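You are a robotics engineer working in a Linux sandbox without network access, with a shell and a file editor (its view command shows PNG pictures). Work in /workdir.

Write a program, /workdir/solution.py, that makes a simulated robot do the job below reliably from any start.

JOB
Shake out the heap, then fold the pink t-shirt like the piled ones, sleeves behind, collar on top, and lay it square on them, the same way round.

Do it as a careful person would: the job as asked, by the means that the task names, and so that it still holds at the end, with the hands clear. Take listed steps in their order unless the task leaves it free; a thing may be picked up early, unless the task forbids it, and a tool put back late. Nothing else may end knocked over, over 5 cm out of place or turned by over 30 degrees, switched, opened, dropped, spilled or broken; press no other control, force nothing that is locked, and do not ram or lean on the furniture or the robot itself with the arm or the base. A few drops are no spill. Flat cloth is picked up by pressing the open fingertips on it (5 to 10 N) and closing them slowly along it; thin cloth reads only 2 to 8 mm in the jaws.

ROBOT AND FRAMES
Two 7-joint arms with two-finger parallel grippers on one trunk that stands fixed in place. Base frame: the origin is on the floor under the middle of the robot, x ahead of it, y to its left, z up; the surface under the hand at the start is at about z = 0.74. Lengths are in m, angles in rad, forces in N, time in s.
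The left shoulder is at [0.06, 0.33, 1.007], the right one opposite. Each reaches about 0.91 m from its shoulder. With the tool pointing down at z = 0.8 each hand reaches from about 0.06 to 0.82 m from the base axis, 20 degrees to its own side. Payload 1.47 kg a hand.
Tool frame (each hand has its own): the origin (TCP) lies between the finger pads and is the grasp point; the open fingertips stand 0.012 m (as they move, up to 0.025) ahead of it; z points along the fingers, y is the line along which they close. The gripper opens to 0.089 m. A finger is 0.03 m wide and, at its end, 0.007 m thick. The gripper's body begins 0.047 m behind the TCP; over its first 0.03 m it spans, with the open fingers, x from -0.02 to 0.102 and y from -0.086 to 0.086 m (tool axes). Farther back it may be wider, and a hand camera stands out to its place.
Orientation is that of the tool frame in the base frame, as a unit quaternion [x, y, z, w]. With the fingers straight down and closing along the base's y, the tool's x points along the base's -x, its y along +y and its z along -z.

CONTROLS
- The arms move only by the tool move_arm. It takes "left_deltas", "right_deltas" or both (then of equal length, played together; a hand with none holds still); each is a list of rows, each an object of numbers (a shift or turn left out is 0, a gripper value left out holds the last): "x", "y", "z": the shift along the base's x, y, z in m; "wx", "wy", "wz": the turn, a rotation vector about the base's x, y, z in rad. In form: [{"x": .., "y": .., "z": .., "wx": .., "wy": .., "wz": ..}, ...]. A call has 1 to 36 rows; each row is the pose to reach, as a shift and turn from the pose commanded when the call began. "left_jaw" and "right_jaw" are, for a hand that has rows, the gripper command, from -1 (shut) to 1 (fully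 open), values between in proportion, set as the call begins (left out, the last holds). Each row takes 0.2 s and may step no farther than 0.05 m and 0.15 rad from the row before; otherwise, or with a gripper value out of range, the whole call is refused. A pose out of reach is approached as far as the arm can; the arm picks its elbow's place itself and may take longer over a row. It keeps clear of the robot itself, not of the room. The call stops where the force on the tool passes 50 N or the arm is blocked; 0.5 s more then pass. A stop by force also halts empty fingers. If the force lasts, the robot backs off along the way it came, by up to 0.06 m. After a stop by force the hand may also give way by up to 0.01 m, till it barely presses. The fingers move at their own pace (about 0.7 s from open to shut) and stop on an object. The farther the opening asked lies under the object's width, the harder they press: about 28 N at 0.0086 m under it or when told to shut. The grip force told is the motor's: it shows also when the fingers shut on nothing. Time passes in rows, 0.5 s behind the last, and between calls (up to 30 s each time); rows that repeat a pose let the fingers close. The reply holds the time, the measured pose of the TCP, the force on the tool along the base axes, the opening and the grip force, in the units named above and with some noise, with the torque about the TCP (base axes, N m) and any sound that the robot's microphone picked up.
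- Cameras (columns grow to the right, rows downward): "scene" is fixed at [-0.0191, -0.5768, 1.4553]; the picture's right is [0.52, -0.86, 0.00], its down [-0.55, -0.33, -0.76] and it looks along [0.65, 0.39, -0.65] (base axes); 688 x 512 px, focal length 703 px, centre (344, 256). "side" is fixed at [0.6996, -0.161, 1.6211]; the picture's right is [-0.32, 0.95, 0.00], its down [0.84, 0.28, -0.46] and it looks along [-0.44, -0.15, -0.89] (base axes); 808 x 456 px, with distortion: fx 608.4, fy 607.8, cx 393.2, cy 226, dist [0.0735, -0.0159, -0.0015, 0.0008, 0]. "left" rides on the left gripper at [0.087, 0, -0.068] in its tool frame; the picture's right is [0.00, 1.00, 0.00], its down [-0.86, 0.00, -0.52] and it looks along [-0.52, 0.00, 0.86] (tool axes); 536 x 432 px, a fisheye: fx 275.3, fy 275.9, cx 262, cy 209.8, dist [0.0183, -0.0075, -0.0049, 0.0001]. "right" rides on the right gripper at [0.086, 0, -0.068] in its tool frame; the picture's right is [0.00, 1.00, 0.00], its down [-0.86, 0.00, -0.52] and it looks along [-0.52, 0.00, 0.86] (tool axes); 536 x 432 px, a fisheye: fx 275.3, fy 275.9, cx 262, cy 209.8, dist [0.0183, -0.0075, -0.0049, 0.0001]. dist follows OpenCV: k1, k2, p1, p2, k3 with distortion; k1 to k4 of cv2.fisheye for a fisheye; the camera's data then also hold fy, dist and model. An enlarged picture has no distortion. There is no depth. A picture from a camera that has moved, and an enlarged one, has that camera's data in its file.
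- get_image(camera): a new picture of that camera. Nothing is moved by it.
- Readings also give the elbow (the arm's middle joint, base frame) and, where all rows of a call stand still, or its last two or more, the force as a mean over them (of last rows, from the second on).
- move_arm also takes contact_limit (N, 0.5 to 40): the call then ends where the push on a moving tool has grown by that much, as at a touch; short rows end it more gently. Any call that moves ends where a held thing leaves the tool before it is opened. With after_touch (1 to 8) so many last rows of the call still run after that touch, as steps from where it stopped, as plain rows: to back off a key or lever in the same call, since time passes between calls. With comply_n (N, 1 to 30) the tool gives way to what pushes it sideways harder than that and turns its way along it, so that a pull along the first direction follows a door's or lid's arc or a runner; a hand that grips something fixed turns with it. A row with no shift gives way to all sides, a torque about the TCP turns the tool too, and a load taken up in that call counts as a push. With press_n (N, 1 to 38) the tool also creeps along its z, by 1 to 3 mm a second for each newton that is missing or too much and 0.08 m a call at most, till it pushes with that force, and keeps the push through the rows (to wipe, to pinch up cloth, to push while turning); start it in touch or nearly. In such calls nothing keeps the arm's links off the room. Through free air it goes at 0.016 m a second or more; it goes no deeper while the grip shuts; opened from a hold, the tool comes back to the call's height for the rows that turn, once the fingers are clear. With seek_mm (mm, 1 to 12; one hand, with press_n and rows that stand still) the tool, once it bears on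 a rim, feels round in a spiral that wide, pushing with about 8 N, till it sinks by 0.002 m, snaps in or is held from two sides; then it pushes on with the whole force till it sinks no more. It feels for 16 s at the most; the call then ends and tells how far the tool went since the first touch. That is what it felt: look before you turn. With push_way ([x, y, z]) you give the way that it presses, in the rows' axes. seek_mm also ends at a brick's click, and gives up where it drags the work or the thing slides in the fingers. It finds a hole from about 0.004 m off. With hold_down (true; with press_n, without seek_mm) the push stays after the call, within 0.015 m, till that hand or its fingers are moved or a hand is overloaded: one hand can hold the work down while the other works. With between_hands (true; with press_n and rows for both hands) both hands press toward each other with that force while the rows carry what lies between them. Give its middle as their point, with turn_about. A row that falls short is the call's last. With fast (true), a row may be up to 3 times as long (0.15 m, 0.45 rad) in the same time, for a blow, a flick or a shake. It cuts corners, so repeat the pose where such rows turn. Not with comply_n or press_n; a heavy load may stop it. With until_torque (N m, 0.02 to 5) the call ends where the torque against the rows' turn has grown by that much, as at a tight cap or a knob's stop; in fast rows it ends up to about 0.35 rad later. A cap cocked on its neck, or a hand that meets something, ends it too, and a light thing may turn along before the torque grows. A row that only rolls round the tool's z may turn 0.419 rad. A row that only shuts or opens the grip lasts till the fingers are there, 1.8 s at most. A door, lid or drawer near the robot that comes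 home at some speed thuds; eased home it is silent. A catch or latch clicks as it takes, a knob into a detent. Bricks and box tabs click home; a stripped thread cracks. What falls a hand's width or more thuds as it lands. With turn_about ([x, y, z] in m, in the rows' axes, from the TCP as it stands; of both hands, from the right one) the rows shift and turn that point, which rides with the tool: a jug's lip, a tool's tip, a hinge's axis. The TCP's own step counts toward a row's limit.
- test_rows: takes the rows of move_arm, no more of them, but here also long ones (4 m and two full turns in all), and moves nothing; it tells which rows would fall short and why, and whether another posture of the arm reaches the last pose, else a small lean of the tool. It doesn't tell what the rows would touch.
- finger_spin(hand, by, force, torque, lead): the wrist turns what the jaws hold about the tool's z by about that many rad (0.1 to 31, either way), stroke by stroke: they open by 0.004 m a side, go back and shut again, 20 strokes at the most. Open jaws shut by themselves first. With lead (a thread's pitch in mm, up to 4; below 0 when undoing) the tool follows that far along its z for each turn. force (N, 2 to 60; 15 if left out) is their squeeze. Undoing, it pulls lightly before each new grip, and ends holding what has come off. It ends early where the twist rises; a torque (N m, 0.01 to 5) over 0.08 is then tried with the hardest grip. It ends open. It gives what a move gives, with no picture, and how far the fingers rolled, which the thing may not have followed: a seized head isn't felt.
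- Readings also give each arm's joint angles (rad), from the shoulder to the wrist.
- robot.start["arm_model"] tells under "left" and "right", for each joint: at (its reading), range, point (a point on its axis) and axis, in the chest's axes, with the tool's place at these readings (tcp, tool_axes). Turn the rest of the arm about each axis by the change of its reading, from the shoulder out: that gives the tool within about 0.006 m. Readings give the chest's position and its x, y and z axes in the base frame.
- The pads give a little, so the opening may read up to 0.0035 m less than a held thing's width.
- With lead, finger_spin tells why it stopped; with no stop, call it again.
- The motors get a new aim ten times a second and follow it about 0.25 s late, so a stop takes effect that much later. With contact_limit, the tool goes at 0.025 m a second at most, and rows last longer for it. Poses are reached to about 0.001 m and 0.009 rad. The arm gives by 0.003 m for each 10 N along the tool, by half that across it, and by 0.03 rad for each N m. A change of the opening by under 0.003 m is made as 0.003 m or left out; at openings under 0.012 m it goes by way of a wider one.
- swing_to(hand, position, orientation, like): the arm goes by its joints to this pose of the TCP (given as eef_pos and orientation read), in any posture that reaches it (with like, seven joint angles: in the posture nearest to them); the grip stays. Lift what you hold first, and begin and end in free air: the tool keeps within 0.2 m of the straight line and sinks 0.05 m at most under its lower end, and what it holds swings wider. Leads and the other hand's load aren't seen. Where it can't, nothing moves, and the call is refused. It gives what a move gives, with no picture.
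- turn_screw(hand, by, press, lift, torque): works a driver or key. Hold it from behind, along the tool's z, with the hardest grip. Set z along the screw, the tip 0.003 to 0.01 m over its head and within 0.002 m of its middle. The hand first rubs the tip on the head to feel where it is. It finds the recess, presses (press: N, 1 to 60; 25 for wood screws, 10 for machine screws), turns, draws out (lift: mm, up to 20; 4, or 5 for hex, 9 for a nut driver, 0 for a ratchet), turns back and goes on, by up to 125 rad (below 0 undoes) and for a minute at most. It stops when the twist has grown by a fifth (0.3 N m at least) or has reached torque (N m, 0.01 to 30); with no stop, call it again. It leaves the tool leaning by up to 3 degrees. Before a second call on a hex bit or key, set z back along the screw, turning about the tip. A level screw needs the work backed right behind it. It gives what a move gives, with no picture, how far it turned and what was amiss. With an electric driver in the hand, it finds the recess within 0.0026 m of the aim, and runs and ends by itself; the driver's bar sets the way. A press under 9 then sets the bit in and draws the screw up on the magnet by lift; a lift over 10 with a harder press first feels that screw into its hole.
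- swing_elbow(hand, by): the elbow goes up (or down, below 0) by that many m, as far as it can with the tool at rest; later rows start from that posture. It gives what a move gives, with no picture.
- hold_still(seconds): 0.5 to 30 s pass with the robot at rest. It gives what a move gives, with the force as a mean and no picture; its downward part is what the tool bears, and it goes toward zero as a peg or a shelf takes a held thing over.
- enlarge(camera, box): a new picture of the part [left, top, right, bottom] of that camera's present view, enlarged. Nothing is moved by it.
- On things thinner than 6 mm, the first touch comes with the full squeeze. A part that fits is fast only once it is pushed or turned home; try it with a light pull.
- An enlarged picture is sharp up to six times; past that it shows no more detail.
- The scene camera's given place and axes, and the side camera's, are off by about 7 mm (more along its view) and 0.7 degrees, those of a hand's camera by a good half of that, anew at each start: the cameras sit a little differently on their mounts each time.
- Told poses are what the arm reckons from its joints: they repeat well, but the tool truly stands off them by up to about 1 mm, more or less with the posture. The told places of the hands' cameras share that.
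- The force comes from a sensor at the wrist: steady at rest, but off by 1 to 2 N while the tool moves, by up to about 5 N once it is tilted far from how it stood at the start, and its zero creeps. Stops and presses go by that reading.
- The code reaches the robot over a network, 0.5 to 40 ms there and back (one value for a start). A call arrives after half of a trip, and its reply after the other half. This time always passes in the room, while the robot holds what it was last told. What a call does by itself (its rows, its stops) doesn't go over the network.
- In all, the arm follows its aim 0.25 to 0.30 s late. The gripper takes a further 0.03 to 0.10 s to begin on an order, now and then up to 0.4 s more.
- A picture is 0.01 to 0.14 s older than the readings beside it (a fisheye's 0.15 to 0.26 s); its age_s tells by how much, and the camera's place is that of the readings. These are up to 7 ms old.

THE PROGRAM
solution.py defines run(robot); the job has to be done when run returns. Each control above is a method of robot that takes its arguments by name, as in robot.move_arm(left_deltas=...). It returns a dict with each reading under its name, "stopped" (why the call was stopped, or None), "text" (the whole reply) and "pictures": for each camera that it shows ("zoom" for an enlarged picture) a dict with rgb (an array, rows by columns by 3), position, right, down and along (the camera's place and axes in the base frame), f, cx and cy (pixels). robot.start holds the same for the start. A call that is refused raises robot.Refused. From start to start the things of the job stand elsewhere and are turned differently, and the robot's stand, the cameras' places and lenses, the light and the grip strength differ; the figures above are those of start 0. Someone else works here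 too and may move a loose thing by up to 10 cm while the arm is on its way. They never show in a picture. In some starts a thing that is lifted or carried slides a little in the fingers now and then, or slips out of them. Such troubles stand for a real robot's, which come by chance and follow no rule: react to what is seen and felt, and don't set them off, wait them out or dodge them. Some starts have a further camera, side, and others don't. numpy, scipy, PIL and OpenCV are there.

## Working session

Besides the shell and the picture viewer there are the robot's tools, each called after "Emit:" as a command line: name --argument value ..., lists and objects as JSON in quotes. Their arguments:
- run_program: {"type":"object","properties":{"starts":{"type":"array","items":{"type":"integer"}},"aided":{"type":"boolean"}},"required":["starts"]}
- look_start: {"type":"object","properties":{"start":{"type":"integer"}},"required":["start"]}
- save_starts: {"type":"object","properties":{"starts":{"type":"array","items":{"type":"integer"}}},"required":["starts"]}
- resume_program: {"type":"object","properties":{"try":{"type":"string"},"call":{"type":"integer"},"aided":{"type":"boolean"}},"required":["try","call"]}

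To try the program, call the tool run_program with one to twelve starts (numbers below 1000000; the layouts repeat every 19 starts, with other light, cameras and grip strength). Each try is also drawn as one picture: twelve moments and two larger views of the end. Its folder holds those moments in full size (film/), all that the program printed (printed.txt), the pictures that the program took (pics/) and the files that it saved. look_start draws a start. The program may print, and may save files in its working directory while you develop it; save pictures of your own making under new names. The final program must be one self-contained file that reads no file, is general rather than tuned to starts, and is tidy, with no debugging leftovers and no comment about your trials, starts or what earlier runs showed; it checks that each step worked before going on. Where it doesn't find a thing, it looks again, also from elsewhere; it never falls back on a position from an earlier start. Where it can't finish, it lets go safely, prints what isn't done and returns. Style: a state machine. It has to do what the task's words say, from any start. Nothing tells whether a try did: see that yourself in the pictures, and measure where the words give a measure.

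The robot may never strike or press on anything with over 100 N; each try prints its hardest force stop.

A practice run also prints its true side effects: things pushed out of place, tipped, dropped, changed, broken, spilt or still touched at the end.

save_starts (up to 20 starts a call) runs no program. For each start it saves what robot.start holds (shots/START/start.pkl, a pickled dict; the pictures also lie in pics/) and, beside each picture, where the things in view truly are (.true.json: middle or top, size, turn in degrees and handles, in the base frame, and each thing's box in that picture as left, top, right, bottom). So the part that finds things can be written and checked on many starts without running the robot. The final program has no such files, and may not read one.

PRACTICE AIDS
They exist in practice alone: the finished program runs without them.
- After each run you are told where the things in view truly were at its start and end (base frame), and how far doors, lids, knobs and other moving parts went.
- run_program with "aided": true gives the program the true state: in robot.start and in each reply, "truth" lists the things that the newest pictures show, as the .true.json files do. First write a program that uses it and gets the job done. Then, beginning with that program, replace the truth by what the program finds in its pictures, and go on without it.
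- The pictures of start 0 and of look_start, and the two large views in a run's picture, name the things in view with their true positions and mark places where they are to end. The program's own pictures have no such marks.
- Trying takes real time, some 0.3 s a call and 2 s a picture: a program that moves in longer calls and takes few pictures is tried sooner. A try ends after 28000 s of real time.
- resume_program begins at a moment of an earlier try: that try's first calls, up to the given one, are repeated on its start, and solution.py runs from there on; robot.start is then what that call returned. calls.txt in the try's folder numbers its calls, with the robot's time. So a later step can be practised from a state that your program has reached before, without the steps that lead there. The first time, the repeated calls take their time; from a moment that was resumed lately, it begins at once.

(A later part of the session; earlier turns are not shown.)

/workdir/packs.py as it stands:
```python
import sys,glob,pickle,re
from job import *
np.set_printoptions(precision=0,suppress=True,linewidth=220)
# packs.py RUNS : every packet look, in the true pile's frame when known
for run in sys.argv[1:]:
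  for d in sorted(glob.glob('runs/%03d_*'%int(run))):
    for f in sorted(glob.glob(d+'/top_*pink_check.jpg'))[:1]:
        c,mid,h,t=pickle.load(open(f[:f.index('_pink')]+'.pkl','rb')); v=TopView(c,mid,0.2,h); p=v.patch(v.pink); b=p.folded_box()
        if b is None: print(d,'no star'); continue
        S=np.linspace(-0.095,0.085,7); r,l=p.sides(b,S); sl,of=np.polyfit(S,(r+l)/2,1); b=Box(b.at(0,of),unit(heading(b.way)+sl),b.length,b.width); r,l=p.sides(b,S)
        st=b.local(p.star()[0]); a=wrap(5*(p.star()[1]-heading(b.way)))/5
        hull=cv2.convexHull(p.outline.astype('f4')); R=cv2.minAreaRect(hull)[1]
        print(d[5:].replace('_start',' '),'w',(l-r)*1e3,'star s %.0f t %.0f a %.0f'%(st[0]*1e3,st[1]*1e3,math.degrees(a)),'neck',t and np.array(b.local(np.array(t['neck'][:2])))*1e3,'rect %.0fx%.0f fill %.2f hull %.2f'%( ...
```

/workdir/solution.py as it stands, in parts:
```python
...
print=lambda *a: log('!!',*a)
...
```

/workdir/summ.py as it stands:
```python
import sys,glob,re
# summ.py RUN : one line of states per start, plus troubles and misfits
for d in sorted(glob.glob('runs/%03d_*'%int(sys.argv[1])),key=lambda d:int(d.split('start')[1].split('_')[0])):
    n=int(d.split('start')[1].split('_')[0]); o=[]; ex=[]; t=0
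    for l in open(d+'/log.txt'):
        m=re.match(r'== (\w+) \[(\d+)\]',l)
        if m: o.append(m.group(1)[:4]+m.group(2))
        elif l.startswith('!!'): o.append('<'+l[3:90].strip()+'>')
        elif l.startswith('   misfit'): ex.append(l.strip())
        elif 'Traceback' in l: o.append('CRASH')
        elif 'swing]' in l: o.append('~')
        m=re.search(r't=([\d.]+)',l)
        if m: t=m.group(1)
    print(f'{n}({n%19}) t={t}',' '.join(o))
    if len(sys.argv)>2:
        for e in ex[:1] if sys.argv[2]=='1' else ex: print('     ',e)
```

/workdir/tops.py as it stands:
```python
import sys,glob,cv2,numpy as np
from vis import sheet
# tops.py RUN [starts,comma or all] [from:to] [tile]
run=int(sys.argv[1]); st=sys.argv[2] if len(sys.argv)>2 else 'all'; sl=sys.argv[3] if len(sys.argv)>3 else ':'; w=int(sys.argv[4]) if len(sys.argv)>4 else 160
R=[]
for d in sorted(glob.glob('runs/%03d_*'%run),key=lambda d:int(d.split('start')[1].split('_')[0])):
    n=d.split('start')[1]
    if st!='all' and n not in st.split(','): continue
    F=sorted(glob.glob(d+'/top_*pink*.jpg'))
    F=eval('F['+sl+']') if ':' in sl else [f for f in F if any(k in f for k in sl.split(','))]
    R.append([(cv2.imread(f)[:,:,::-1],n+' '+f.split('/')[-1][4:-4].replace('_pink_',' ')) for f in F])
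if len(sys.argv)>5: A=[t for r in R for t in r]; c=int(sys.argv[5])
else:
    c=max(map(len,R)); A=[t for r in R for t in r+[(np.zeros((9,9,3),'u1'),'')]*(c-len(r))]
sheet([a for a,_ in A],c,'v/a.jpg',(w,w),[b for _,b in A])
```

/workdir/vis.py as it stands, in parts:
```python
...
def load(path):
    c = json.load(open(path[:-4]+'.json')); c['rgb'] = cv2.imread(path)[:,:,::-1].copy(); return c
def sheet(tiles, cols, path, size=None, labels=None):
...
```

```bash
cd /workdir; python summ.py 47 2 | cut -c1-700; python strips.py 47 2>&1 | sed 's/\. / /g; s/\.\]/]/g'; python tops.py 47 all -1: 330 4
```

```text
153(1) t=269.5 surv0 draw20 ~ shak35 shak51 spre67 ~ fold85 fold98 ~ ~ ~ ~ fetc115 ~ ~ ~ stac132 chec146 ~ ~ retu151 chec162 <The pink t-shirt lies folded on the pile.>
      misfit [-0.002 -0.003  0.002  0.017] (0.538,-0.253,2,0.224x0.208) w [0.162 0.175 0.191 0.202 0.206] fill 0.84 crease 0.03 [ 0.092  0.047  0.094 -0.084  0.04  -0.036  0.024 -0.026]
      misfit [-0.152  0.186 -0.484  0.558] (0.407,-0.780,-36,0.225x0.209) w [0.123 0.062 0.    0.    0.   ] fill 0.58 crease 0.00 [-0.065 -0.542 -0.145 -0.646 -0.158 -0.573 -0.164 -0.554]
      misfit [-0.002 -0.002  0.001  0.017] (0.407,-0.780,-37,0.226x0.208) w [0.166 0.179 0.194 0.205 0.205] fill 0.85 crease 0.06 [ 0.095  0.044  0.097 -0.087  0.041 -0.038  0.025 -0.027]
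154(2) t=274.4 surv0 ~ ~ ~ draw20 ~ ~ shak36 shak52 spre68 ~ fold86 fold99 fetc112 stac126 chec145 ~ retu149 ~ chec161 <Not done: the pink t-shirt lies on the pile, but it does not fit the pile's edges.>
      misfit [-0.007  0.005  0.019  0.013] (0.341,-0.322,-4,0.224x0.220) w [0.162 0.181 0.2   0.216 0.216] fill 0.81 crease 0.14 [ 0.075  0.089  0.081 -0.032  0.038 -0.012  0.045  0.007]
      misfit [-0.01   0.035  0.13  -0.077] (0.334,-0.227,15,0.225x0.220) w [0.183 0.206 0.22  0.184 0.104] fill 0.67 crease 0.06 [0.022 0.204 0.068 0.091 0.019 0.096 0.021 0.117]
      misfit [-0.007  0.005  0.019  0.013] (0.334,-0.227,15,0.225x0.220) w [0.165 0.182 0.199 0.215 0.216] fill 0.82 crease 0.14 [ 0.074  0.088  0.079 -0.033  0.035 -0.012  0.044  0.007]
155(3) t=330.8 surv0 draw17 shak31 draw47 shak61 shak77 spre93 ~ ~ ~ fold113 fold126 fetc139 stac153 chec172 ~ retu176 ~ ~ chec189 <The pink t-shirt lies folded on the pile.>
      misfit [-0.006  0.005  0.01   0.01 ] (0.321,-0.245,-3,0.222x0.206) w [0.167 0.183 0.199 0.205 0.2  ] fill 0.86 crease 0.15 [ 0.077  0.083  0.093 -0.05   0.037  0.017  0.03  -0.013]
      misfit [ 0.037 -0.023 -0.282  0.308] (0.336,-0.547,7,0.223x0.206) w [0.053 0.176 0.196 0.203 0.206] fill 0.79 crease 0.00 [ 0.091 -0.203  0.131 -0.331  0.063 -0.276  0.063 -0.307]
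      misfit [-0.006  0.006  0.01   0.01 ] (0.336,-0.547,7,0.223x0.206) w [0.172 0.187 0.201 0.202 0.19 ] fill 0.86 crease 0.12 [ 0.073  0.085  0.091 -0.048  0.033  0.018  0.027 -0.012]
156(4) t=224.6 surv0 ~ ~ draw19 shak33 spre49 fold66 fold79 fetc92 stac106 chec120 retu123 chec134 <The pink t-shirt lies folded on the pile.>
      misfit [-0.005 -0.004  0.017  0.005] (0.608,-0.181,3,0.219x0.207) w [0.164 0.176 0.191 0.204 0.206] fill 0.85 crease 0.17 [ 0.099  0.038  0.107 -0.076  0.027  0.043  0.043 -0.004]
      misfit [-0.003 -0.003 -0.095  0.115] (0.611,-0.290,2,0.220x0.205) w [0.165 0.176 0.189 0.203 0.204] fill 0.86 crease 0.08 [ 0.099 -0.073  0.105 -0.187  0.027 -0.066  0.044 -0.113]
      misfit [-0.005 -0.005  0.016  0.004] (0.611,-0.290,2,0.219x0.205) w [0.165 0.176 0.19  0.203 0.204] fill 0.87 crease 0.16 [ 0.098  0.038  0.107 -0.075  0.026  0.043  0.044 -0.003]
158(6) t=508.5 surv0 ~ ~ ~ ~ ~ draw22 shak36 shak52 spre68 draw85 shak99 <SHAKE_OUT: a hand holds no cloth> shak111 <SHAKE_OUT: a hand holds no cloth> shak123 draw139 shak153 shak169 spre185 draw202 shak216 shak232 spre248 fold265 fold278 fetc291 stac294 chec308 ~ ~ <The pink t-shirt lies folded on the pile.>
      misfit [-0.001  0.001  0.012  0.011] (0.430,-0.233,-5,0.229x0.211) w [0.169 0.178 0.192 0.207 0.21 ] fill 0.86 crease 0.14 [ 0.09   0.06   0.09  -0.046  0.06   0.018  0.032 -0.008]
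159(7) t=391.0 surv0 ~ draw18 shak32 ~ ~ ~ shak51 <SHAKE_OUT: a hand holds no cloth> draw66 shak80 shak96 shak112 spre128 draw145 shak159 spre175 fold192 fold205 fetc218 stac221 chec235 ~ ~ <The pink t-shirt lies folded on the pile.>
      misfit [-0.003 -0.006  0.013  0.01 ] (0.462,-0.197,-1,0.217x0.207) w [0.165 0.174 0.189 0.2   0.207] fill 0.85 crease 0.15 [ 0.097  0.04   0.095 -0.07   0.044  0.018  0.03   0.003]
160(8) t=440.0 surv0 ~ ~ draw19 shak33 shak49 spre65 fold82 fold95 fetc108 stac122 chec136 <The shirt is taken off the pile again: forced.> draw139 ~ ~ retu155 shak172 spre188 fold205 ~ ~ fold220 fetc233 stac247 chec261 retu264 chec275 <Not done: the pink t-shirt lies on the pile, but it does not fit the pile's edges.>
      misfit [-0.     0.002  0.018 -0.002] (0.658,-0.124,6,0.235x0.204) w [0.171 0.18  0.197 0.204 0.203] fill 0.86 crease 0.09 [ 0.074  0.052  0.088 -0.05   0.037 -0.027  0.052  0.007]
      misfit [-0.003  0.002  0.013  0.021] (0.649,-0.145,9,0.231x0.225) w [0.167 0.19  0.205 0.222 0.224] fill 0.82 crease 0.12 [ 0.099  0.078  0.085 -0.054  0.051  0.004  0.025 -0.028]
      misfit [-0.005  0.003 -0.189  0.222] (0.680,-0.341,7,0.231x0.224) w [0.17  0.189 0.205 0.22  0.222] fill 0.83 crease 0.00 [ 0.102 -0.125  0.083 -0.256  0.051 -0.197  0.024 -0.228]
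      misfit [-0.003  0.001  0.011  0.022] (0.681,-0.342,7,0.230x0.223) w [0.168 0.188 0.204 0.22  0.223] fill 0.83 crease 0.14 [ 0.1    0.078  0.086 -0.054  0.052  0.004  0.026 -0.028]
163(11) t=677.1 surv0 draw20 shak34 draw50 shak64 shak80 spre96 ~ draw114 shak128 shak144 ~ ~ spre162 draw179 shak193 shak209 spre225 ~ ~ ~ ~ ~ draw247 shak261 shak277 spre293 fold310 fold323 ~ ~ ~ ~ fetc340 ~ ~ ~ stac357 chec371 ~ ~ retu376 chec387 <The pink t-shirt lies folded on the pile.>
      misfit [ 0.001 -0.003  0.014 -0.002] (0.474,-0.231,-0,0.219x0.198) w [0.164 0.174 0.185 0.195 0.198] fill 0.86 crease 0.12 [ 0.094  0.073  0.094 -0.031  0.021  0.028  0.03  -0.017]
      misfit [ 0.126 -0.1   -0.461  0.518] (0.563,-0.732,22,0.222x0.199) w [0.    0.    0.066 0.183 0.195] fill 0.63 crease 0.00 [ 0.172 -0.394  0.209 -0.491  0.12  -0.462  0.143 -0.502]
      misfit [ 0.001 -0.002  0.014 -0.002] (0.562,-0.732,22,0.221x0.199) w [0.167 0.176 0.186 0.195 0.198] fill 0.86 crease 0.11 [ 0.093  0.073  0.091 -0.03   0.019  0.03   0.026 -0.016]
164(12) t=1072.0 surv0 draw20 shak34 shak50 spre66 fold83 fold96 ~ ~ ~ ~ ~ fetc114 ~ ~ ~ stac131 chec145 ~ ~ <The shirt is taken off the pile again: it does not fit the pile's edges.> draw150 ~ retu165 shak182 ~ ~ spre200 fold217 shak230 draw246 shak260 shak276 spre292 ~ ~ draw311 shak325 shak341 spre357 ~ ~ fold376 shak389 draw405 shak419 shak435 spre451 draw468 shak482 shak498 ~ ~ spre516 fold533 fold546 fetc559 ~ ~ ~ stac576 chec590 ~ ~ retu595 chec606 retu609 chec620 <The pink t-shirt lies folded on the pile.>
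      misfit [-0.003 -0.003  0.016  0.011] (0.382,-0.247,-1,0.220x0.211) w [0.165 0.179 0.193 0.208 0.203] fill 0.84 crease 0.14 [ 0.086  0.056  0.1   -0.041  0.037  0.029  0.062  0.014]
      misfit [-0.006  0.004  0.005  0.007] (0.390,-0.241,-2,0.221x0.197) w [0.159 0.171 0.185 0.192 0.197] fill 0.84 crease 0.11 [ 0.082  0.03   0.086 -0.032  0.02   0.013  0.059 -0.01 ]
      misfit [ 0.131 -0.102 -0.397  0.451] (0.493,-0.673,24,0.225x0.198) w [0.    0.    0.042 0.164 0.195] fill 0.62 crease 0.00 [ 0.176 -0.364  0.207 -0.419  0.128 -0.408  0.173 -0.411]
      misfit [-0.005  0.006  0.006  0.008] (0.493,-0.673,24,0.224x0.197) w [0.162 0.174 0.185 0.192 0.197] fill 0.84 crease 0.11 [ 0.08   0.03   0.083 -0.033  0.017  0.012  0.056 -0.011]
      misfit [-0.029  0.031  0.007  0.008] (0.471,-0.686,28,0.225x0.198) w [0.168 0.181 0.191 0.197 0.132] fill 0.83 crease 0.11 [ 0.051  0.031  0.059 -0.031 -0.01   0.01   0.031 -0.011]
      misfit [-0.005  0.007  0.006  0.008] (0.471,-0.687,28,0.225x0.198) w [0.162 0.172 0.185 0.193 0.197] fill 0.84 crease 0.11 [ 0.078  0.029  0.083 -0.034  0.016  0.012  0.056 -0.011]
166(14) t=229.8 surv0 ~ ~ ~ ~ ~ draw22 shak36 shak52 spre68 fold85 fold98 fetc111 stac114 chec128 <The pink t-shirt lies folded on the pile.>
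      misfit [-0.002  0.003  0.01   0.009] (0.470,-0.228,-19,0.232x0.208) w [0.167 0.18  0.191 0.205 0.208] fill 0.84 crease 0.12 [ 0.094  0.06   0.084 -0.034  0.045  0.033  0.041 -0.028]
168(16) t=458.9 surv0 ~ draw21 shak35 spre51 ~ spre69 ~ ~ spre88 shak105 ~ ~ ~ shak124 draw140 shak154 shak170 ~ ~ spre188 ~ fold206 fold219 fetc232 stac246 chec260 retu263 chec274 <Not done: the pink t-shirt lies on the pile, but it does not fit the pile's edges.>
      misfit [ 0.002 -0.003  0.012  0.017] (0.550,-0.253,-2,0.230x0.218) w [0.167 0.182 0.201 0.213 0.218] fill 0.84 crease 0.13 [ 0.093  0.045  0.083 -0.06   0.064  0.007  0.067 -0.028]
      misfit [-0.026  0.041 -0.498  0.534] (0.500,-0.755,-12,0.230x0.218) w [0.187 0.201 0.21  0.209 0.092] fill 0.76 crease 0.00 [ 0.065 -0.477  0.035 -0.578  0.029 -0.508  0.025 -0.542]
      misfit [ 0.001 -0.002  0.01   0.018] (0.499,-0.756,-12,0.231x0.218) w [0.17  0.184 0.2   0.213 0.217] fill 0.85 crease 0.11 [ 0.092  0.044  0.082 -0.061  0.063  0.007  0.065 -0.028]
170(18) t=229.5 surv0 ~ ~ draw19 shak33 spre49 fold66 fold79 fetc92 stac106 chec120 retu123 chec134 <Not done: the pink t-shirt lies on the pile, but it does not fit the pile's edges.>
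      misfit [-0.003 -0.001  0.021  0.012] (0.647,-0.134,1,0.225x0.219) w [0.159 0.176 0.197 0.215 0.218] fill 0.82 crease 0.11 [ 0.089  0.097  0.082 -0.017  0.044  0.008  0.064 -0.008]
      misfit [-0.027  0.051 -0.174  0.222] (0.609,-0.325,-22,0.225x0.216) w [0.189 0.205 0.216 0.18  0.089] fill 0.68 crease 0.00 [ 0.086 -0.137  0.037 -0.24   0.012 -0.201  0.023 -0.224]
      misfit [-0.001 -0.001  0.019  0.011] (0.610,-0.325,-22,0.226x0.216) w [0.164 0.179 0.196 0.212 0.215] fill 0.83 crease 0.16 [ 0.091  0.097  0.084 -0.018  0.046  0.009  0.065 -0.007]
047 153 L [12 11 10  9  7  3  1 -2] R [-5 -5 -7 -7 -9 -6 -3  1] max 12 1 sum 9 -> w [161 173 188 203 203] t -2 fill 0.84
047 154 L [ 4  5  4  1  1  6 11 17] R [ -1   0  -1  -2  -5  -7  -9 -11] max 17 1 sum 6 -> w [157 175 194 212 217] t -9 fill 0.82
047 155 L [10 10 10 11 12 12 12 10] R [ 6  2  2  3  2 -0 -2 -6] max 12 6 sum 16 -> w [162 177 197 206 195] t -12 fill 0.86
047 156 L [ 9  7  6  6  4  0 -1 -4] R [ 2  1  0 -1 -1  0  4  7] max 9 7 sum 11 -> w [163 173 189 203 203] t -4 fill 0.85
047 158 L [5 4 3 1 1 1 1 1] R [6 7 6 5 3 1 2 1] max 5 7 sum 12 -> w [169 178 189 205 210] t -4 fill 0.85
047 159 L [-10  -9  -9  -9 -10 -11  -9 -11] R [17 17 16 16 17 15 15  9] max -9 17 sum 8 -> w [164 173 188 200 203] t 11 fill 0.86
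047 160 L [7 4 4 4 4 4 6 9] R [ 8  7  8  6  5  1 -1 -3] max 9 9 sum 14 -> w [171 181 193 204 203] t -7 fill 0.86
047 160 L [-5 -5 -6 -8 -9 -8 -5 -0] R [24 12 14 14 13 12 11  9] max -0 24 sum 19 -> w [166 187 202 219 223] t 6 fill 0.82
047 163 L [18 12  4  8  7  4  6  2] R [ 6  3  1 -1 -4 -3 -3 -2] max 18 6 sum 25 -> w [162 173 183 195 198] t -6 fill 0.86
047 164 L [22 20 18 16 16 13 14 13] R [ -8 -13 -14 -14 -15 -15 -12 -13] max 22 -8 sum 14 -> w [162 176 192 206 195] t -16 fill 0.84
047 164 L [10 11 11 10  8  8  9 12] R [ -9  -8  -9 -10 -10  -8  -6  -5] max 12 -5 sum 7 -> w [156 170 182 191 195] t -10 fill 0.84
047 166 L [-2 -0 -2 -1 -0 -0  3  4] R [ 4  4  5  4  4  2  0 -3] max 4 5 sum 5 -> w [166 176 188 203 207] t -1 fill 0.84
047 168 L [-6 -5 -4 -6 -7 -6 -3  1] R [ 7  5  6  5  4  2  2 -0] max 1 7 sum 1 -> w [167 182 200 213 218] t 4 fill 0.84
047 170 L [-3 -4 -6 -5 -8 -3  1  9] R [ 7 14 13 12  6  2  1  3] max 9 14 sum 12 -> w [159 176 192 213 207] t -8 fill 0.81
```

View /workdir/v/a.jpg

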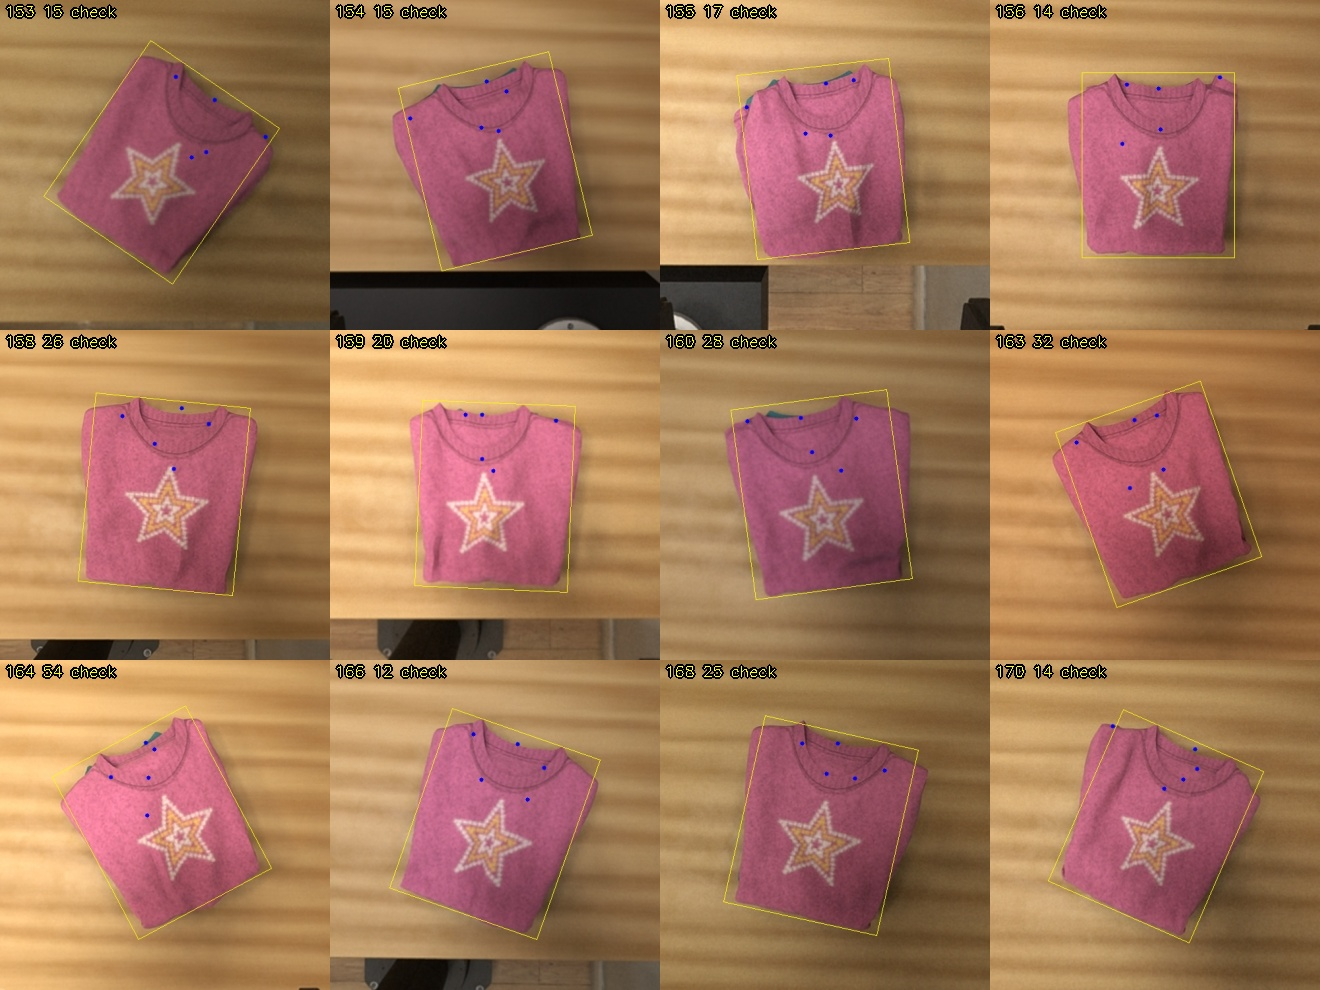

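```bash
cd /workdir && diff old/c6/tracks.py tracks.py; diff <(sed -n '/def fold_side/,/def push/p;/def stack/,/def misfit/p' old/c6/job.py) <(sed -n '/def fold_side/,/def push/p;/def stack/,/def misfit/p' job.py); for s in 044_start114 044_start115 044_start131 044_start117 047_start158 047_start166 047_start168 047_start154; do echo $s; awk '/== stack/{f=1} /== check/{f=0} f' runs/$s/log.txt | grep -E '^\s+\[[0-9]+ t' | sed -n '5,9p' | cut -c1-170; done
```

```text
7,11c7,11
< HANG = 0.42                 # how far the shirt hangs below its pinched hem or shoulders
< STRIP_TAPER = (0.018, -0.0055)            # the strip's edges off the pile's, as a line in s: its ends open when it hangs
< UNROLL = 0.015              # the first side fold rolls outward by this much while the second is made
< FOLD_INSET = 0.004          # and the second comes to lie this far inside the pinched line
< END_SHIFT = 0.014           # the cross fold is let go this far inside the pile's edge
---
> STRIP_EDGE = (0.0115, -0.0085)            # the strip's edges off the pile's, as a line in s: it opens as it hangs
> UNROLL = 0.012              # the first side fold rolls outward by this much while the second is made
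> SECOND_FOLD = (-0.015, 0.002)             # the second is pinched off the wanted edge by this line in s
> FOLD_DRIFT = 0.003          # and both come to lie this far to the left of where they are pinched
> END_SHIFT = 0.017           # the cross fold is let go this far inside the pile's edge
46,47c46,47
< def lay_tracks(points, outward, end, way, flip):
<     """Two points of an edge are lifted, turned and drawn along the way till their middle is at end.
---
> def lay_tracks(points, outward, end, way):
>     """Two points of the hem are lifted till the shirt hangs, and drawn along the way till their middle is at end.
49c49
<     The edge leads, so the same face stays up if outward is turned onto the way, and the other if against it.
---
>     The hem leads, so the same face stays up as outward is turned onto the way.
51,55c51,54
<     middle = points.mean(0)
<     turn = wrap(heading(way) + np.pi * flip - heading(outward))
<     first, start = middle - 0.15 * outward, end - (HANG + 0.04) * way
<     path = [(middle, 0.003, 0), (middle - 0.04 * outward, 0.12, 0), (first, 0.33, 0), (first, HANG + 0.09, 0)]
<     path += [(first + (start - first) * k, HANG + 0.05 - 0.04 * k, turn * k) for k in (0.33, 0.67, 1)]
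---
>     middle, hang, turn = points.mean(0), SHIRT_LENGTH - 0.02, wrap(heading(way) - heading(outward))
>     first, start = middle - 0.15 * outward, end - (hang + 0.04) * way
>     path = [(middle, 0.003, 0), (middle - 0.04 * outward, 0.12, 0), (first, 0.33, 0), (first, hang + 0.09, 0)]
>     path += [(first + (start - first) * k, hang + 0.05 - 0.04 * k, turn * k) for k in (0.33, 0.67, 1)]
82c81,82
<             (end - 0.015 * pile.way, height + 0.036, turn, lean), (end - 0.02 * pile.way, height + 0.1, turn, lean)]
---
>             (end - 0.015 * pile.way, height + 0.036, turn, lean), (end - 0.015 * pile.way, height + 0.07, turn, lean),
>             (end + 0.03 * pile.way, height + 0.13, turn, lean)]
6c6
<         line = np.array(STRIP_TAPER) + [0, self.room.pile.width / 2]
---
>         line = self.strip_edge() - [0, side * FOLD_DRIFT]
10c10
<             line += [0, FOLD_INSET] - np.polyfit(FOLD_STATIONS, other + UNROLL, 1) / 2
---
>             line += SECOND_FOLD - np.polyfit(FOLD_STATIONS, other + UNROLL, 1) / 2
13c13,14
<         points = np.array([frame.at(s, side * np.polyval(line, s)) for s in (first + 0.018, last - 0.02)])
---
>         inset = 0.021 + 0.008 * min(self.arms.misses, 3)
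>         points = np.array([frame.at(s, side * np.polyval(line, s)) for s in (first + inset, last - inset)])
27,29c28
<         right, left = cloth.sides(front, FOLD_STATIONS)
<         slope, offset = np.polyfit(FOLD_STATIONS, (right + left) / 2, 1)
<         frame = Box(front.at(0, offset), unit(heading(front.way) + slope), 0, 0)
---
>         frame = cloth.midline(front, FOLD_STATIONS)
39,40c38,40
<         self.arms.carry(*way[4:-2], step=0.025)
<         self.arms.release(*way[-2:], gap=0.025)
---
>         self.arms.carry(*way[4:-3], step=0.025)
>         self.arms.release(*way[-3:], gap=0.025)
>         self.packets += 1
044_start114
  [181 t=326.7] l[0.472 0.118 0.748] [ 0.1 -0.3  1.8] F[-1. -0. 10.] g0.0068 | r[0.494 0.026 0.746] [-0.   0.2 -1.3] F[-1. -0.  9.] g0.0076 E [-0.21  1.23] 
  [182 t=329.2] l[0.468 0.12  1.026] [ 0.1 -0.3  1.8] F[ 0.  0. -0.] g0.0065 | r[0.491 0.024 1.025] [-0.   0.2 -1.3] F[ 0.  0. -1.] g0.0072 E [-0.26  1.28] 
  [183 t=332.7] l[ 0.585 -0.219  1.031] [ 0.2 -0.4  1.5] F[ 0.  0. -1.] g0.0061 | r[ 0.578 -0.315  1.031] [ 0.   0.1 -1.6] F[ 0.  0. -1.] g0.0072 E [-0.32  1.29] 
  [184 t=336.4] l[ 0.355 -0.204  0.799] [ 0.3 -0.4  1.5] F[1. 0. 1.] g0.0065 | r[ 0.348 -0.3    0.798] [ 0.2  0.2 -1.6] F[ 1.  0. -1.] g0.0072 E [-0.38  1.29] 
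  [185 t=337.4] l[ 0.355 -0.204  0.798] [ 0.3 -0.4  1.5] F[ 0.  0. -0.] g0.0252 | r[ 0.348 -0.3    0.798] [ 0.2  0.2 -1.6] F[ 0. -0. -1.] g0.0252 E [-0.38  1.29] 
044_start115
  [136 t=233.0] l[0.461 0.049 0.748] [ 0.  -0.4  1.6] F[-2.  0.  9.] g0.0059 | r[ 0.465 -0.046  0.746] [-0.   0.2 -1.5] F[ 0. -1.  9.] g0.0059 E [-0.2   1.26] 
  [137 t=235.6] l[0.458 0.049 1.034] [ 0.  -0.3  1.6] F[-0. -0. -1.] g0.0059 | r[ 0.458 -0.048  1.034] [-0.   0.2 -1.6] F[-0. -1. -0.] g0.0059 E [-0.32  1.3 ] 
  [138 t=238.9] l[ 0.657 -0.203  1.04 ] [ 0.3 -0.6  1.6] F[-0. -0. -1.] g0.0053 | r[ 0.665 -0.299  1.039] [-0.   0.2 -1.5] F[-0. -0. -0.] g0.0059 E [-0.28  1.23] 
  [139 t=243.3] l[ 0.418 -0.221  0.798] [ 0.3 -0.3  1.7] F[0. 0. 1.] g0.0053 | r[ 0.426 -0.317  0.799] [ 0.3  0.2 -1.5] F[0. 0. 1.] g0.0059 E [-0.4  1.3] 
  [140 t=245.1] l[ 0.418 -0.222  0.798] [ 0.3 -0.3  1.7] F[-0.  0. -1.] g0.0251 | r[ 0.426 -0.317  0.799] [ 0.3  0.2 -1.5] F[-0.  0.  0.] g0.0251 E [-0.4  1.3] 
044_start131
  [181 t=311.9] l[0.475 0.12  0.749] [ 0.1 -0.3  1.8] F[-1. -0.  9.] g0.0079 | r[0.494 0.028 0.746] [-0.   0.2 -1.4] F[-0. -0. 10.] g0.0067 E [-0.21  1.23] 
  [182 t=314.2] l[0.47  0.123 1.032] [ 0.  -0.3  1.8] F[ 0.  0. -0.] g0.0067 | r[0.488 0.025 1.031] [-0.   0.2 -1.4] F[ 0.  0. -1.] g0.006 E [-0.27  1.29] 
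  [183 t=318.0] l[ 0.672 -0.207  1.038] [ 0.3 -0.6  1.6] F[ 0.  0. -1.] g0.0067 | r[ 0.673 -0.302  1.038] [-0.   0.1 -1.6] F[ 0.  0. -1.] g0.006 E [-0.31  1.23] 
  [184 t=322.1] l[ 0.435 -0.206  0.799] [ 0.3 -0.3  1.6] F[1. 0. 1.] g0.0067 | r[ 0.434 -0.302  0.798] [ 0.3  0.2 -1.6] F[ 1.  0. -0.] g0.0053 E [-0.35  1.3 ] 
  [185 t=323.0] l[ 0.435 -0.206  0.799] [ 0.3 -0.3  1.6] F[-0.  0. -0.] g0.0248 | r[ 0.434 -0.302  0.798] [ 0.3  0.2 -1.6] F[ 0.  0. -0.] g0.0252 E [-0.35  1.3 ] 
044_start117
  [133 t=239.8] l[0.457 0.057 0.748] [ 0.  -0.4  1.6] F[0. 0. 9.] g0.0085 | r[ 0.458 -0.036  0.747] [-0.   0.2 -1.5] F[-1.  0.  9.] g0.0068 E [-0.24  1.26] 
  [134 t=242.1] l[0.453 0.059 1.033] [ 0.  -0.4  1.6] F[ 1.  0. -1.] g0.0075 | r[ 0.455 -0.04   1.032] [-0.   0.2 -1.5] F[ 0.  0. -0.] g0.0064 E [-0.31  1.3 ] 
  [135 t=245.3] l[ 0.463 -0.213  1.037] [-0.  -0.3  1.5] F[ 0. -0. -0.] g0.0081 | r[ 0.46  -0.308  1.037] [-0.   0.2 -1.6] F[-0. -0.  0.] g0.0064 E [-0.36  1.3 ] 
  [136 t=249.6] l[ 0.228 -0.204  0.799] [ 0.3 -0.3  1.5] F[ 0. -0.  0.] g0.0075 | r[ 0.224 -0.301  0.799] [-0.3  0.1 -1.6] F[1. 0. 2.] g0.0064 E [-0.38  1.27] 
  [137 t=251.3] l[ 0.227 -0.204  0.799] [ 0.3 -0.3  1.5] F[ 1. -0. -0.] g0.0248 | r[ 0.223 -0.3    0.799] [-0.3  0.1 -1.6] F[-0.  0.  1.] g0.0252 E [-0.38  1.27] 
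047_start158
  [303 t=490.7] l[0.461 0.15  0.749] [ 0.1 -0.3  1.8] F[ 0. -0. 10.] g0.0072 | r[0.479 0.059 0.746] [-0.   0.2 -1.4] F[-1.  0. 10.] g0.0072 E [-0.28  1.21] J3 0.1 0.6 
  [304 t=493.1] l[0.456 0.151 1.028] [ 0.  -0.3  1.8] F[ 0. -0. -1.] g0.0068 | r[0.473 0.054 1.027] [-0.   0.2 -1.4] F[-0.  1. -1.] g0.0068 E [-0.3   1.28] J3 0.0 0.9 
  [305 t=496.8] l[ 0.577 -0.199  1.034] [ 0.1 -0.4  1.5] F[ 0. -0. -0.] g0.0068 | r[ 0.568 -0.294  1.035] [ 0.   0.1 -1.7] F[-0.  1. -1.] g0.0068 E [-0.34  1.29] J3 0.2 0
  [306 t=500.6] l[ 0.341 -0.176  0.796] [ 0.3 -0.4  1.5] F[ 1. -0.  2.] g0.0072 | r[ 0.331 -0.271  0.795] [ 0.1  0.2 -1.7] F[2. 1. 2.] g0.0068 E [-0.27  1.28] J3 -0.1 0.5
  [307 t=501.5] l[ 0.34  -0.176  0.794] [ 0.3 -0.4  1.5] F[ 0. -0.  0.] g0.0252 | r[ 0.33  -0.271  0.794] [ 0.1  0.2 -1.7] F[-1.  1.  0.] g0.0248 E [-0.27  1.28] J3 -0.1 
047_start166
  [123 t=212.8] l[0.499 0.164 0.748] [ 0.1 -0.3  1.7] F[-1.  0.  9.] g0.0077 | r[0.514 0.071 0.747] [-0.   0.2 -1.4] F[-1.  0.  9.] g0.0064 E [-0.26  1.2 ] J3 0.1 0.6 
  [124 t=215.3] l[0.494 0.163 1.036] [ 0.  -0.3  1.7] F[-0. -0. -0.] g0.0068 | r[0.509 0.066 1.035] [-0.   0.2 -1.4] F[-1.  1.  0.] g0.0059 E [-0.28  1.26] J3 0.0 0.7 
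  [125 t=219.3] l[ 0.622 -0.23   1.04 ] [ 0.3 -0.5  1.2] F[-0. -0. -0.] g0.0068 | r[ 0.592 -0.32   1.04 ] [ 0.   0.1 -1.9] F[-0. -0.  0.] g0.0048 E [-0.35  1.29] J3 0.2 0
  [126 t=223.8] l[ 0.396 -0.15   0.799] [ 0.1 -0.4  1.2] F[ 0. -0.  1.] g0.0068 | r[ 0.363 -0.241  0.798] [ 0.2  0.1 -1.9] F[ 1. -1.  2.] g0.0048 E [-0.29  1.29] J3 0.2 0
  [127 t=224.8] l[ 0.396 -0.15   0.799] [ 0.2 -0.4  1.2] F[-0. -0.  0.] g0.0249 | r[ 0.363 -0.241  0.798] [ 0.2  0.1 -1.9] F[-0. -1.  0.] g0.0249 E [-0.29  1.29] J3 0.2 0
047_start168
  [255 t=423.8] l[0.461 0.041 0.748] [ 0.  -0.4  1.6] F[0. 0. 9.] g0.0073 | r[ 0.463 -0.052  0.746] [ 0.   0.2 -1.6] F[-0.  0. 10.] g0.0057 E [-0.2   1.26] J3 0.5 -0.6 
  [256 t=426.3] l[0.457 0.044 1.036] [-0.  -0.3  1.6] F[ 1.  0. -0.] g0.0067 | r[ 0.456 -0.055  1.036] [-0.   0.2 -1.6] F[-1.  0. -1.] g0.0051 E [-0.33  1.3 ] J3 0.4 -0.7
  [257 t=430.0] l[ 0.693 -0.207  1.041] [ 0.4 -0.7  1.5] F[ 1. -0. -2.] g0.0065 | r[ 0.69  -0.303  1.041] [ 0.1  0.2 -1.6] F[-0.  0. -1.] g0.0049 E [-0.28  1.22] J3 0.5 -
  [258 t=433.7] l[ 0.452 -0.199  0.799] [ 0.3 -0.4  1.5] F[ 2. -0. -0.] g0.0065 | r[ 0.448 -0.295  0.798] [ 0.3  0.2 -1.6] F[ 1.  0. -0.] g0.0043 E [-0.39  1.3 ] J3 0.1 -
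  [259 t=434.7] l[ 0.451 -0.199  0.799] [ 0.3 -0.4  1.5] F[ 1.  0. -1.] g0.0257 | r[ 0.448 -0.295  0.798] [ 0.3  0.2 -1.6] F[ 0.  0. -1.] g0.0243 E [-0.39  1.3 ] J3 0.1 -
047_start154
  [135 t=227.4] l[0.465 0.136 0.747] [ 0.1 -0.3  1.7] F[-1.  0.  8.] g0.004 | r[0.482 0.045 0.747] [-0.   0.2 -1.4] F[ 0.  1. 10.] g0.0072 E [-0.28  1.22] J3 0.6 0.6 
  [136 t=229.7] l[0.465 0.136 0.748] [ 0.1 -0.3  1.7] F[-0.  0.  0.] g0.04 | r[0.482 0.045 0.747] [-0.   0.2 -1.4] F[1. 0. 0.] g0.04 E [-0.28  1.22] J3 0.6 0.6 
  [137 t=230.5] l[0.459 0.151 0.777] [ 0.1 -0.3  1.8] F[-1.  0.  0.] g0.04 | r[0.479 0.031 0.775] [-0.   0.2 -1.4] F[ 2.  0. -0.] g0.04 E [-0.29  1.24] J3 0.6 0.7 
  [138 t=231.3] l[0.463 0.14  0.753] [ 0.1 -0.3  1.8] F[-1.  1.  0.] g0.04 | r[0.481 0.04  0.754] [-0.   0.2 -1.4] F[ 1.  0. -0.] g0.0404 E [-0.29  1.22] J3 0.5 0.6 
  [139 t=232.9] l[0.465 0.136 0.746] [ 0.1 -0.3  1.8] F[-2.  2. 11.] g0.0408 | r[0.482 0.043 0.745] [-0.   0.2 -1.4] F[-0. -2. 10.] g0.0408 E [-0.28  1.22] J3 0.5 0.6 
```

```bash
cd /workdir && ls -d runs/0[234]* | sed 's/runs\///' | tr '\n' ' ' | cut -c1-3000; echo; for d in runs/029* runs/04[0-3]*; do if [ -s $d/printed.txt ]; then echo "$d: $(grep -v '^own\|^gaps' $d/printed.txt | tr '\n' ' ' | sed 's/L \[.*w \[/w [/' | cut -c1-260)"; fi; done | head -50
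```

```text
020_start0 020_start1 020_start10 020_start11 020_start2 020_start3 020_start4 020_start5 020_start6 020_start7 020_start8 020_start9 021_start76 021_start77 021_start78 021_start79 021_start80 021_start81 021_start82 021_start83 021_start84 021_start85 021_start86 021_start87 022_start76 022_start77 022_start78 022_start79 022_start80 022_start81 022_start82 022_start83 022_start85 022_start87 023_start80 024_start80 025_start80 026_start80 027_start80 028_start80 029_start80 030_start0 030_start19 031_start82 032_start80 033_start80 034_start0 035_start0 035_start79 036_start80 037_start79 038_start79 039_start103 039_start106 039_start12 039_start13 039_start14 039_start15 039_start16 039_start17 039_start18 039_start95 039_start96 039_start98 040_start14 041_start14 042_start14 043_start14 044_start114 044_start115 044_start116 044_start117 044_start118 044_start122 044_start124 044_start125 044_start126 044_start130 044_start131 044_start132 045_start115 046_start134 046_start136 046_start138 046_start139 046_start140 046_start141 046_start142 046_start144 046_start145 046_start146 046_start147 046_start148 047_start153 047_start154 047_start155 047_start156 047_start158 047_start159 047_start160 047_start163 047_start164 047_start166 047_start168 047_start170 

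runs/029_start80: {'table': 1, 'inset': 0.062, 'rel': 1} misfit [-0.006 -0.002  0.006  0.006] w [0.177 0.183 0.192 0.197 0.195] 
runs/040_start14: {'run': '039_start14', 'call': 204, 'look': ['scene', 'side']} strip [0.189 0.186 0.185 0.186 0.188] star t 0.006 misfit [-0.005  0.003 -0.001  0.032] w [0.17  0.181 0.203 0.211 0.205] 
runs/041_start14: {'run': '039_start14', 'call': 204, 'fast': 0.06} strip [0.189 0.186 0.185 0.186 0.188] star t 0.006 misfit [-0.001  0.001  0.004  0.028] w [0.169 0.183 0.203 0.211 0.208] 
runs/042_start14: {'run': '039_start14', 'call': 204, 'grip': 0.04, 'leans': [0.35, 0.25]} strip [0.189 0.186 0.185 0.186 0.188] star t 0.006 misfit [-0.003  0.001  0.007  0.023] w [0.175 0.185 0.199 0.208 0.214] 
runs/043_start14: {'run': '039_start14', 'call': 204, 'f': 'stackpat', 'grip': 0.05, 'leans': [0.25, 0.15], 'pats': [{}]} strip [0.189 0.186 0.185 0.186 0.188] star t 0.006 misfit [-0.003  0.002  0.009  0.021] w [0.183 0.192 0.205 0.213 0.207] 
```

```bash
cd /workdir && python packs.py 39 2>&1 | cut -c1-200; for d in runs/02[3-9]* runs/03[1-8]*; do if [ -s $d/printed.txt ]; then echo "$d: $(grep -v '^own\|^gaps' $d/printed.txt | tr '\n' ' ' | sed 's/L \[.*w \[/w [/' | cut -c1-230)"; fi; done | head -50; python - <<'EOF'
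import glob,cv2,pickle
from vis import sheet
F=[sorted(glob.glob(d+'/top_*pink*.jpg'))[-1] for d in ['runs/029_start80','runs/040_start14','runs/042_start14','runs/043_start14'] if glob.glob(d+'/top_*pink*.jpg')]
F+=[f for d in sorted(glob.glob('runs/039*')) for f in sorted(glob.glob(d+'/top_*pink_check.jpg'))[:1]][:4]
sheet([cv2.imread(f)[:,:,::-1] for f in F],4,'v/a.jpg',(330,330),[f.split('/')[1] for f in F])
c,m,h,t=pickle.load(open(sorted(glob.glob('runs/047_start166/top_*.pkl'))[-1],'rb')); print(t)
EOF
```

```text
039 13 w [157. 172. 186. 200. 210. 217. 195.] star s -29 t -2 a 1 neck [98. -3.] rect 217x212 fill 0.83 hull 0.86 top 0.817 None
039 14 w [170. 179. 188. 199. 206. 212. 211.] star s -25 t 8 a 7 neck [101.  23.] rect 221x217 fill 0.84 hull 0.87 top 0.82 None
039 15 w [150. 162. 173. 179. 183. 183. 180.] star s -26 t -3 a -4 neck [ 97. -12.] rect 210x183 fill 0.90 hull 0.92 top 0.825 None
039 98 w [161. 164. 172. 180. 186. 191. 187.] star s -32 t -15 a -2 neck [ 90. -15.] rect 216x192 fill 0.87 hull 0.91 top 0.822 None
runs/023_start80: {'look': ['scene', 'side', 'left']} misfit [-0.001 -0.003  0.026  0.021] w [0.181 0.197 0.217 0.232 0.228] 
runs/024_start80: {'inset': 0.033, 'look': ['scene', 'side']} misfit [-0.002 -0.001  0.027  0.01 ] w [0.182 0.194 0.209 0.222 0.221] 
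runs/025_start80: {'table': 1, 'inset': 0.02, 'toe': 0.5, 'rel': 1, 'look': ['scene']} misfit [-0.005  0.     0.015  0.022] w [0.18  0.192 0.212 0.222 0.221] 
runs/026_start80: {'table': 1, 'inset': 0.02, 'pull': -0.03, 'rel': 1, 'look': ['scene']} misfit [-0.01   0.     0.015  0.024] w [0.155 0.179 0.206 0.224 0.222] 
runs/027_start80: {'table': 1, 'inset': 0.02, 'pull': 0.015, 'rel': 1, 'look': ['scene']} misfit [-0.005 -0.002  0.028  0.02 ] w [0.191 0.207 0.215 0.228 0.234] 
runs/028_start80: {'table': 1, 'inset': 0.048, 'rel': 1} misfit [-0.01  -0.002  0.014  0.012] w [0.177 0.189 0.203 0.21  0.21 ] 
runs/029_start80: {'table': 1, 'inset': 0.062, 'rel': 1} misfit [-0.006 -0.002  0.006  0.006] w [0.177 0.183 0.192 0.197 0.195] 
runs/031_start82: [ 0.44 -0.14  0.99 -0.    0.    3.14] [ 0.094 -0.389  1.297] [ 1.45 -0.3  -0.89  2.08 -0.24  1.26 -2.48] [ 0.44 -0.16  1.01  0.03  0.    2.82] [ 0.08  -0.407  1.294] [ 1.35 -0.37 -0.78  2.09 -0.28  1.3  -2.15] [ 0.43 -0.17  1.04  
runs/032_start80: {'table': 1, 'one': 1, 'look': ['scene']} misfit [-0.007 -0.004  0.019  0.049] w [0.108 0.173 0.22  0.19  0.205] 
runs/033_start80: {'f': 'zfold', 'look': ['scene']} misfit [-0.004 -0.006  0.049  0.018] w [0.242 0.247 0.257 0.223 0.204] 
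runs/034_start0: oo 0   30(-82)   30(-41)   30(-44)   30(-22) oo 0.2   30(-41)   30(-49)   30(-23)   30(  1) oo 0.4   30(-44)   30(-23)   30(  1)   30(  7) oo 0.6   30(-22)   30(  1)   30(  7)   30( 12) oo 0.8   30(  0)   30(  6)   30( 12)   30( 1
runs/035_start0: start left 0.0 [0.15 0.26 1.28] [0.14 0.26 1.28] [ 0.55  0.21  0.2   1.55 -0.04  1.39 -2.39] -3.14 start right 0.0 [ 0.03 -0.25  1.29] [-0.   -0.29  1.3 ] [-1.01 -0.46  0.34  2.06  0.15  1.52  2.43] -3.14 up left 1.8 [0.15 0.26 1.
runs/035_start79: start left 0.0 [0.17 0.24 1.27] [0.16 0.23 1.27] [ 0.59  0.3   0.24  1.48 -0.07  1.36 -2.31] -3.14 start right 0.0 [ 0.05 -0.28  1.3 ] [ 0.03 -0.31  1.3 ] [-1.02 -0.34  0.37  1.96  0.12  1.5   2.46] -3.14 up left 1.8 [0.17 0.24 1.
runs/036_start80: {'run': '022_start80', 'call': 88} misfit [ 0.15  -0.107  0.463 -0.23 ] w [0.    0.    0.032 0.184 0.281] 
runs/037_start79: {'run': '022_start79', 'call': 100} misfit [ 0.291 -0.113  0.439 -0.403] w [0.    0.    0.044 0.169 0.17 ] 
runs/038_start79: {'run': '022_start79', 'call': 100} misfit [-0.006  0.007  0.017  0.002] w [0.165 0.18  0.194 0.203 0.203] 
{'name': 'pink t-shirt', 'centre': [0.464, -0.226, 0.796], 'corners': [[0.341, -0.263, 0.793], [0.522, -0.352, 0.79], [0.583, -0.154, 0.792], [0.396, -0.116, 0.801]], 'top_z': 0.819, 'own_corners': [[0.581, -0.202, 0.79], [0.54, -0.288, 0.786], [0.526, -0.212, 0.787], [0.502, -0.268, 0.805]], 'lies_open': 0.28, 'neck': [0.569, -0.256, 0.783]}
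```

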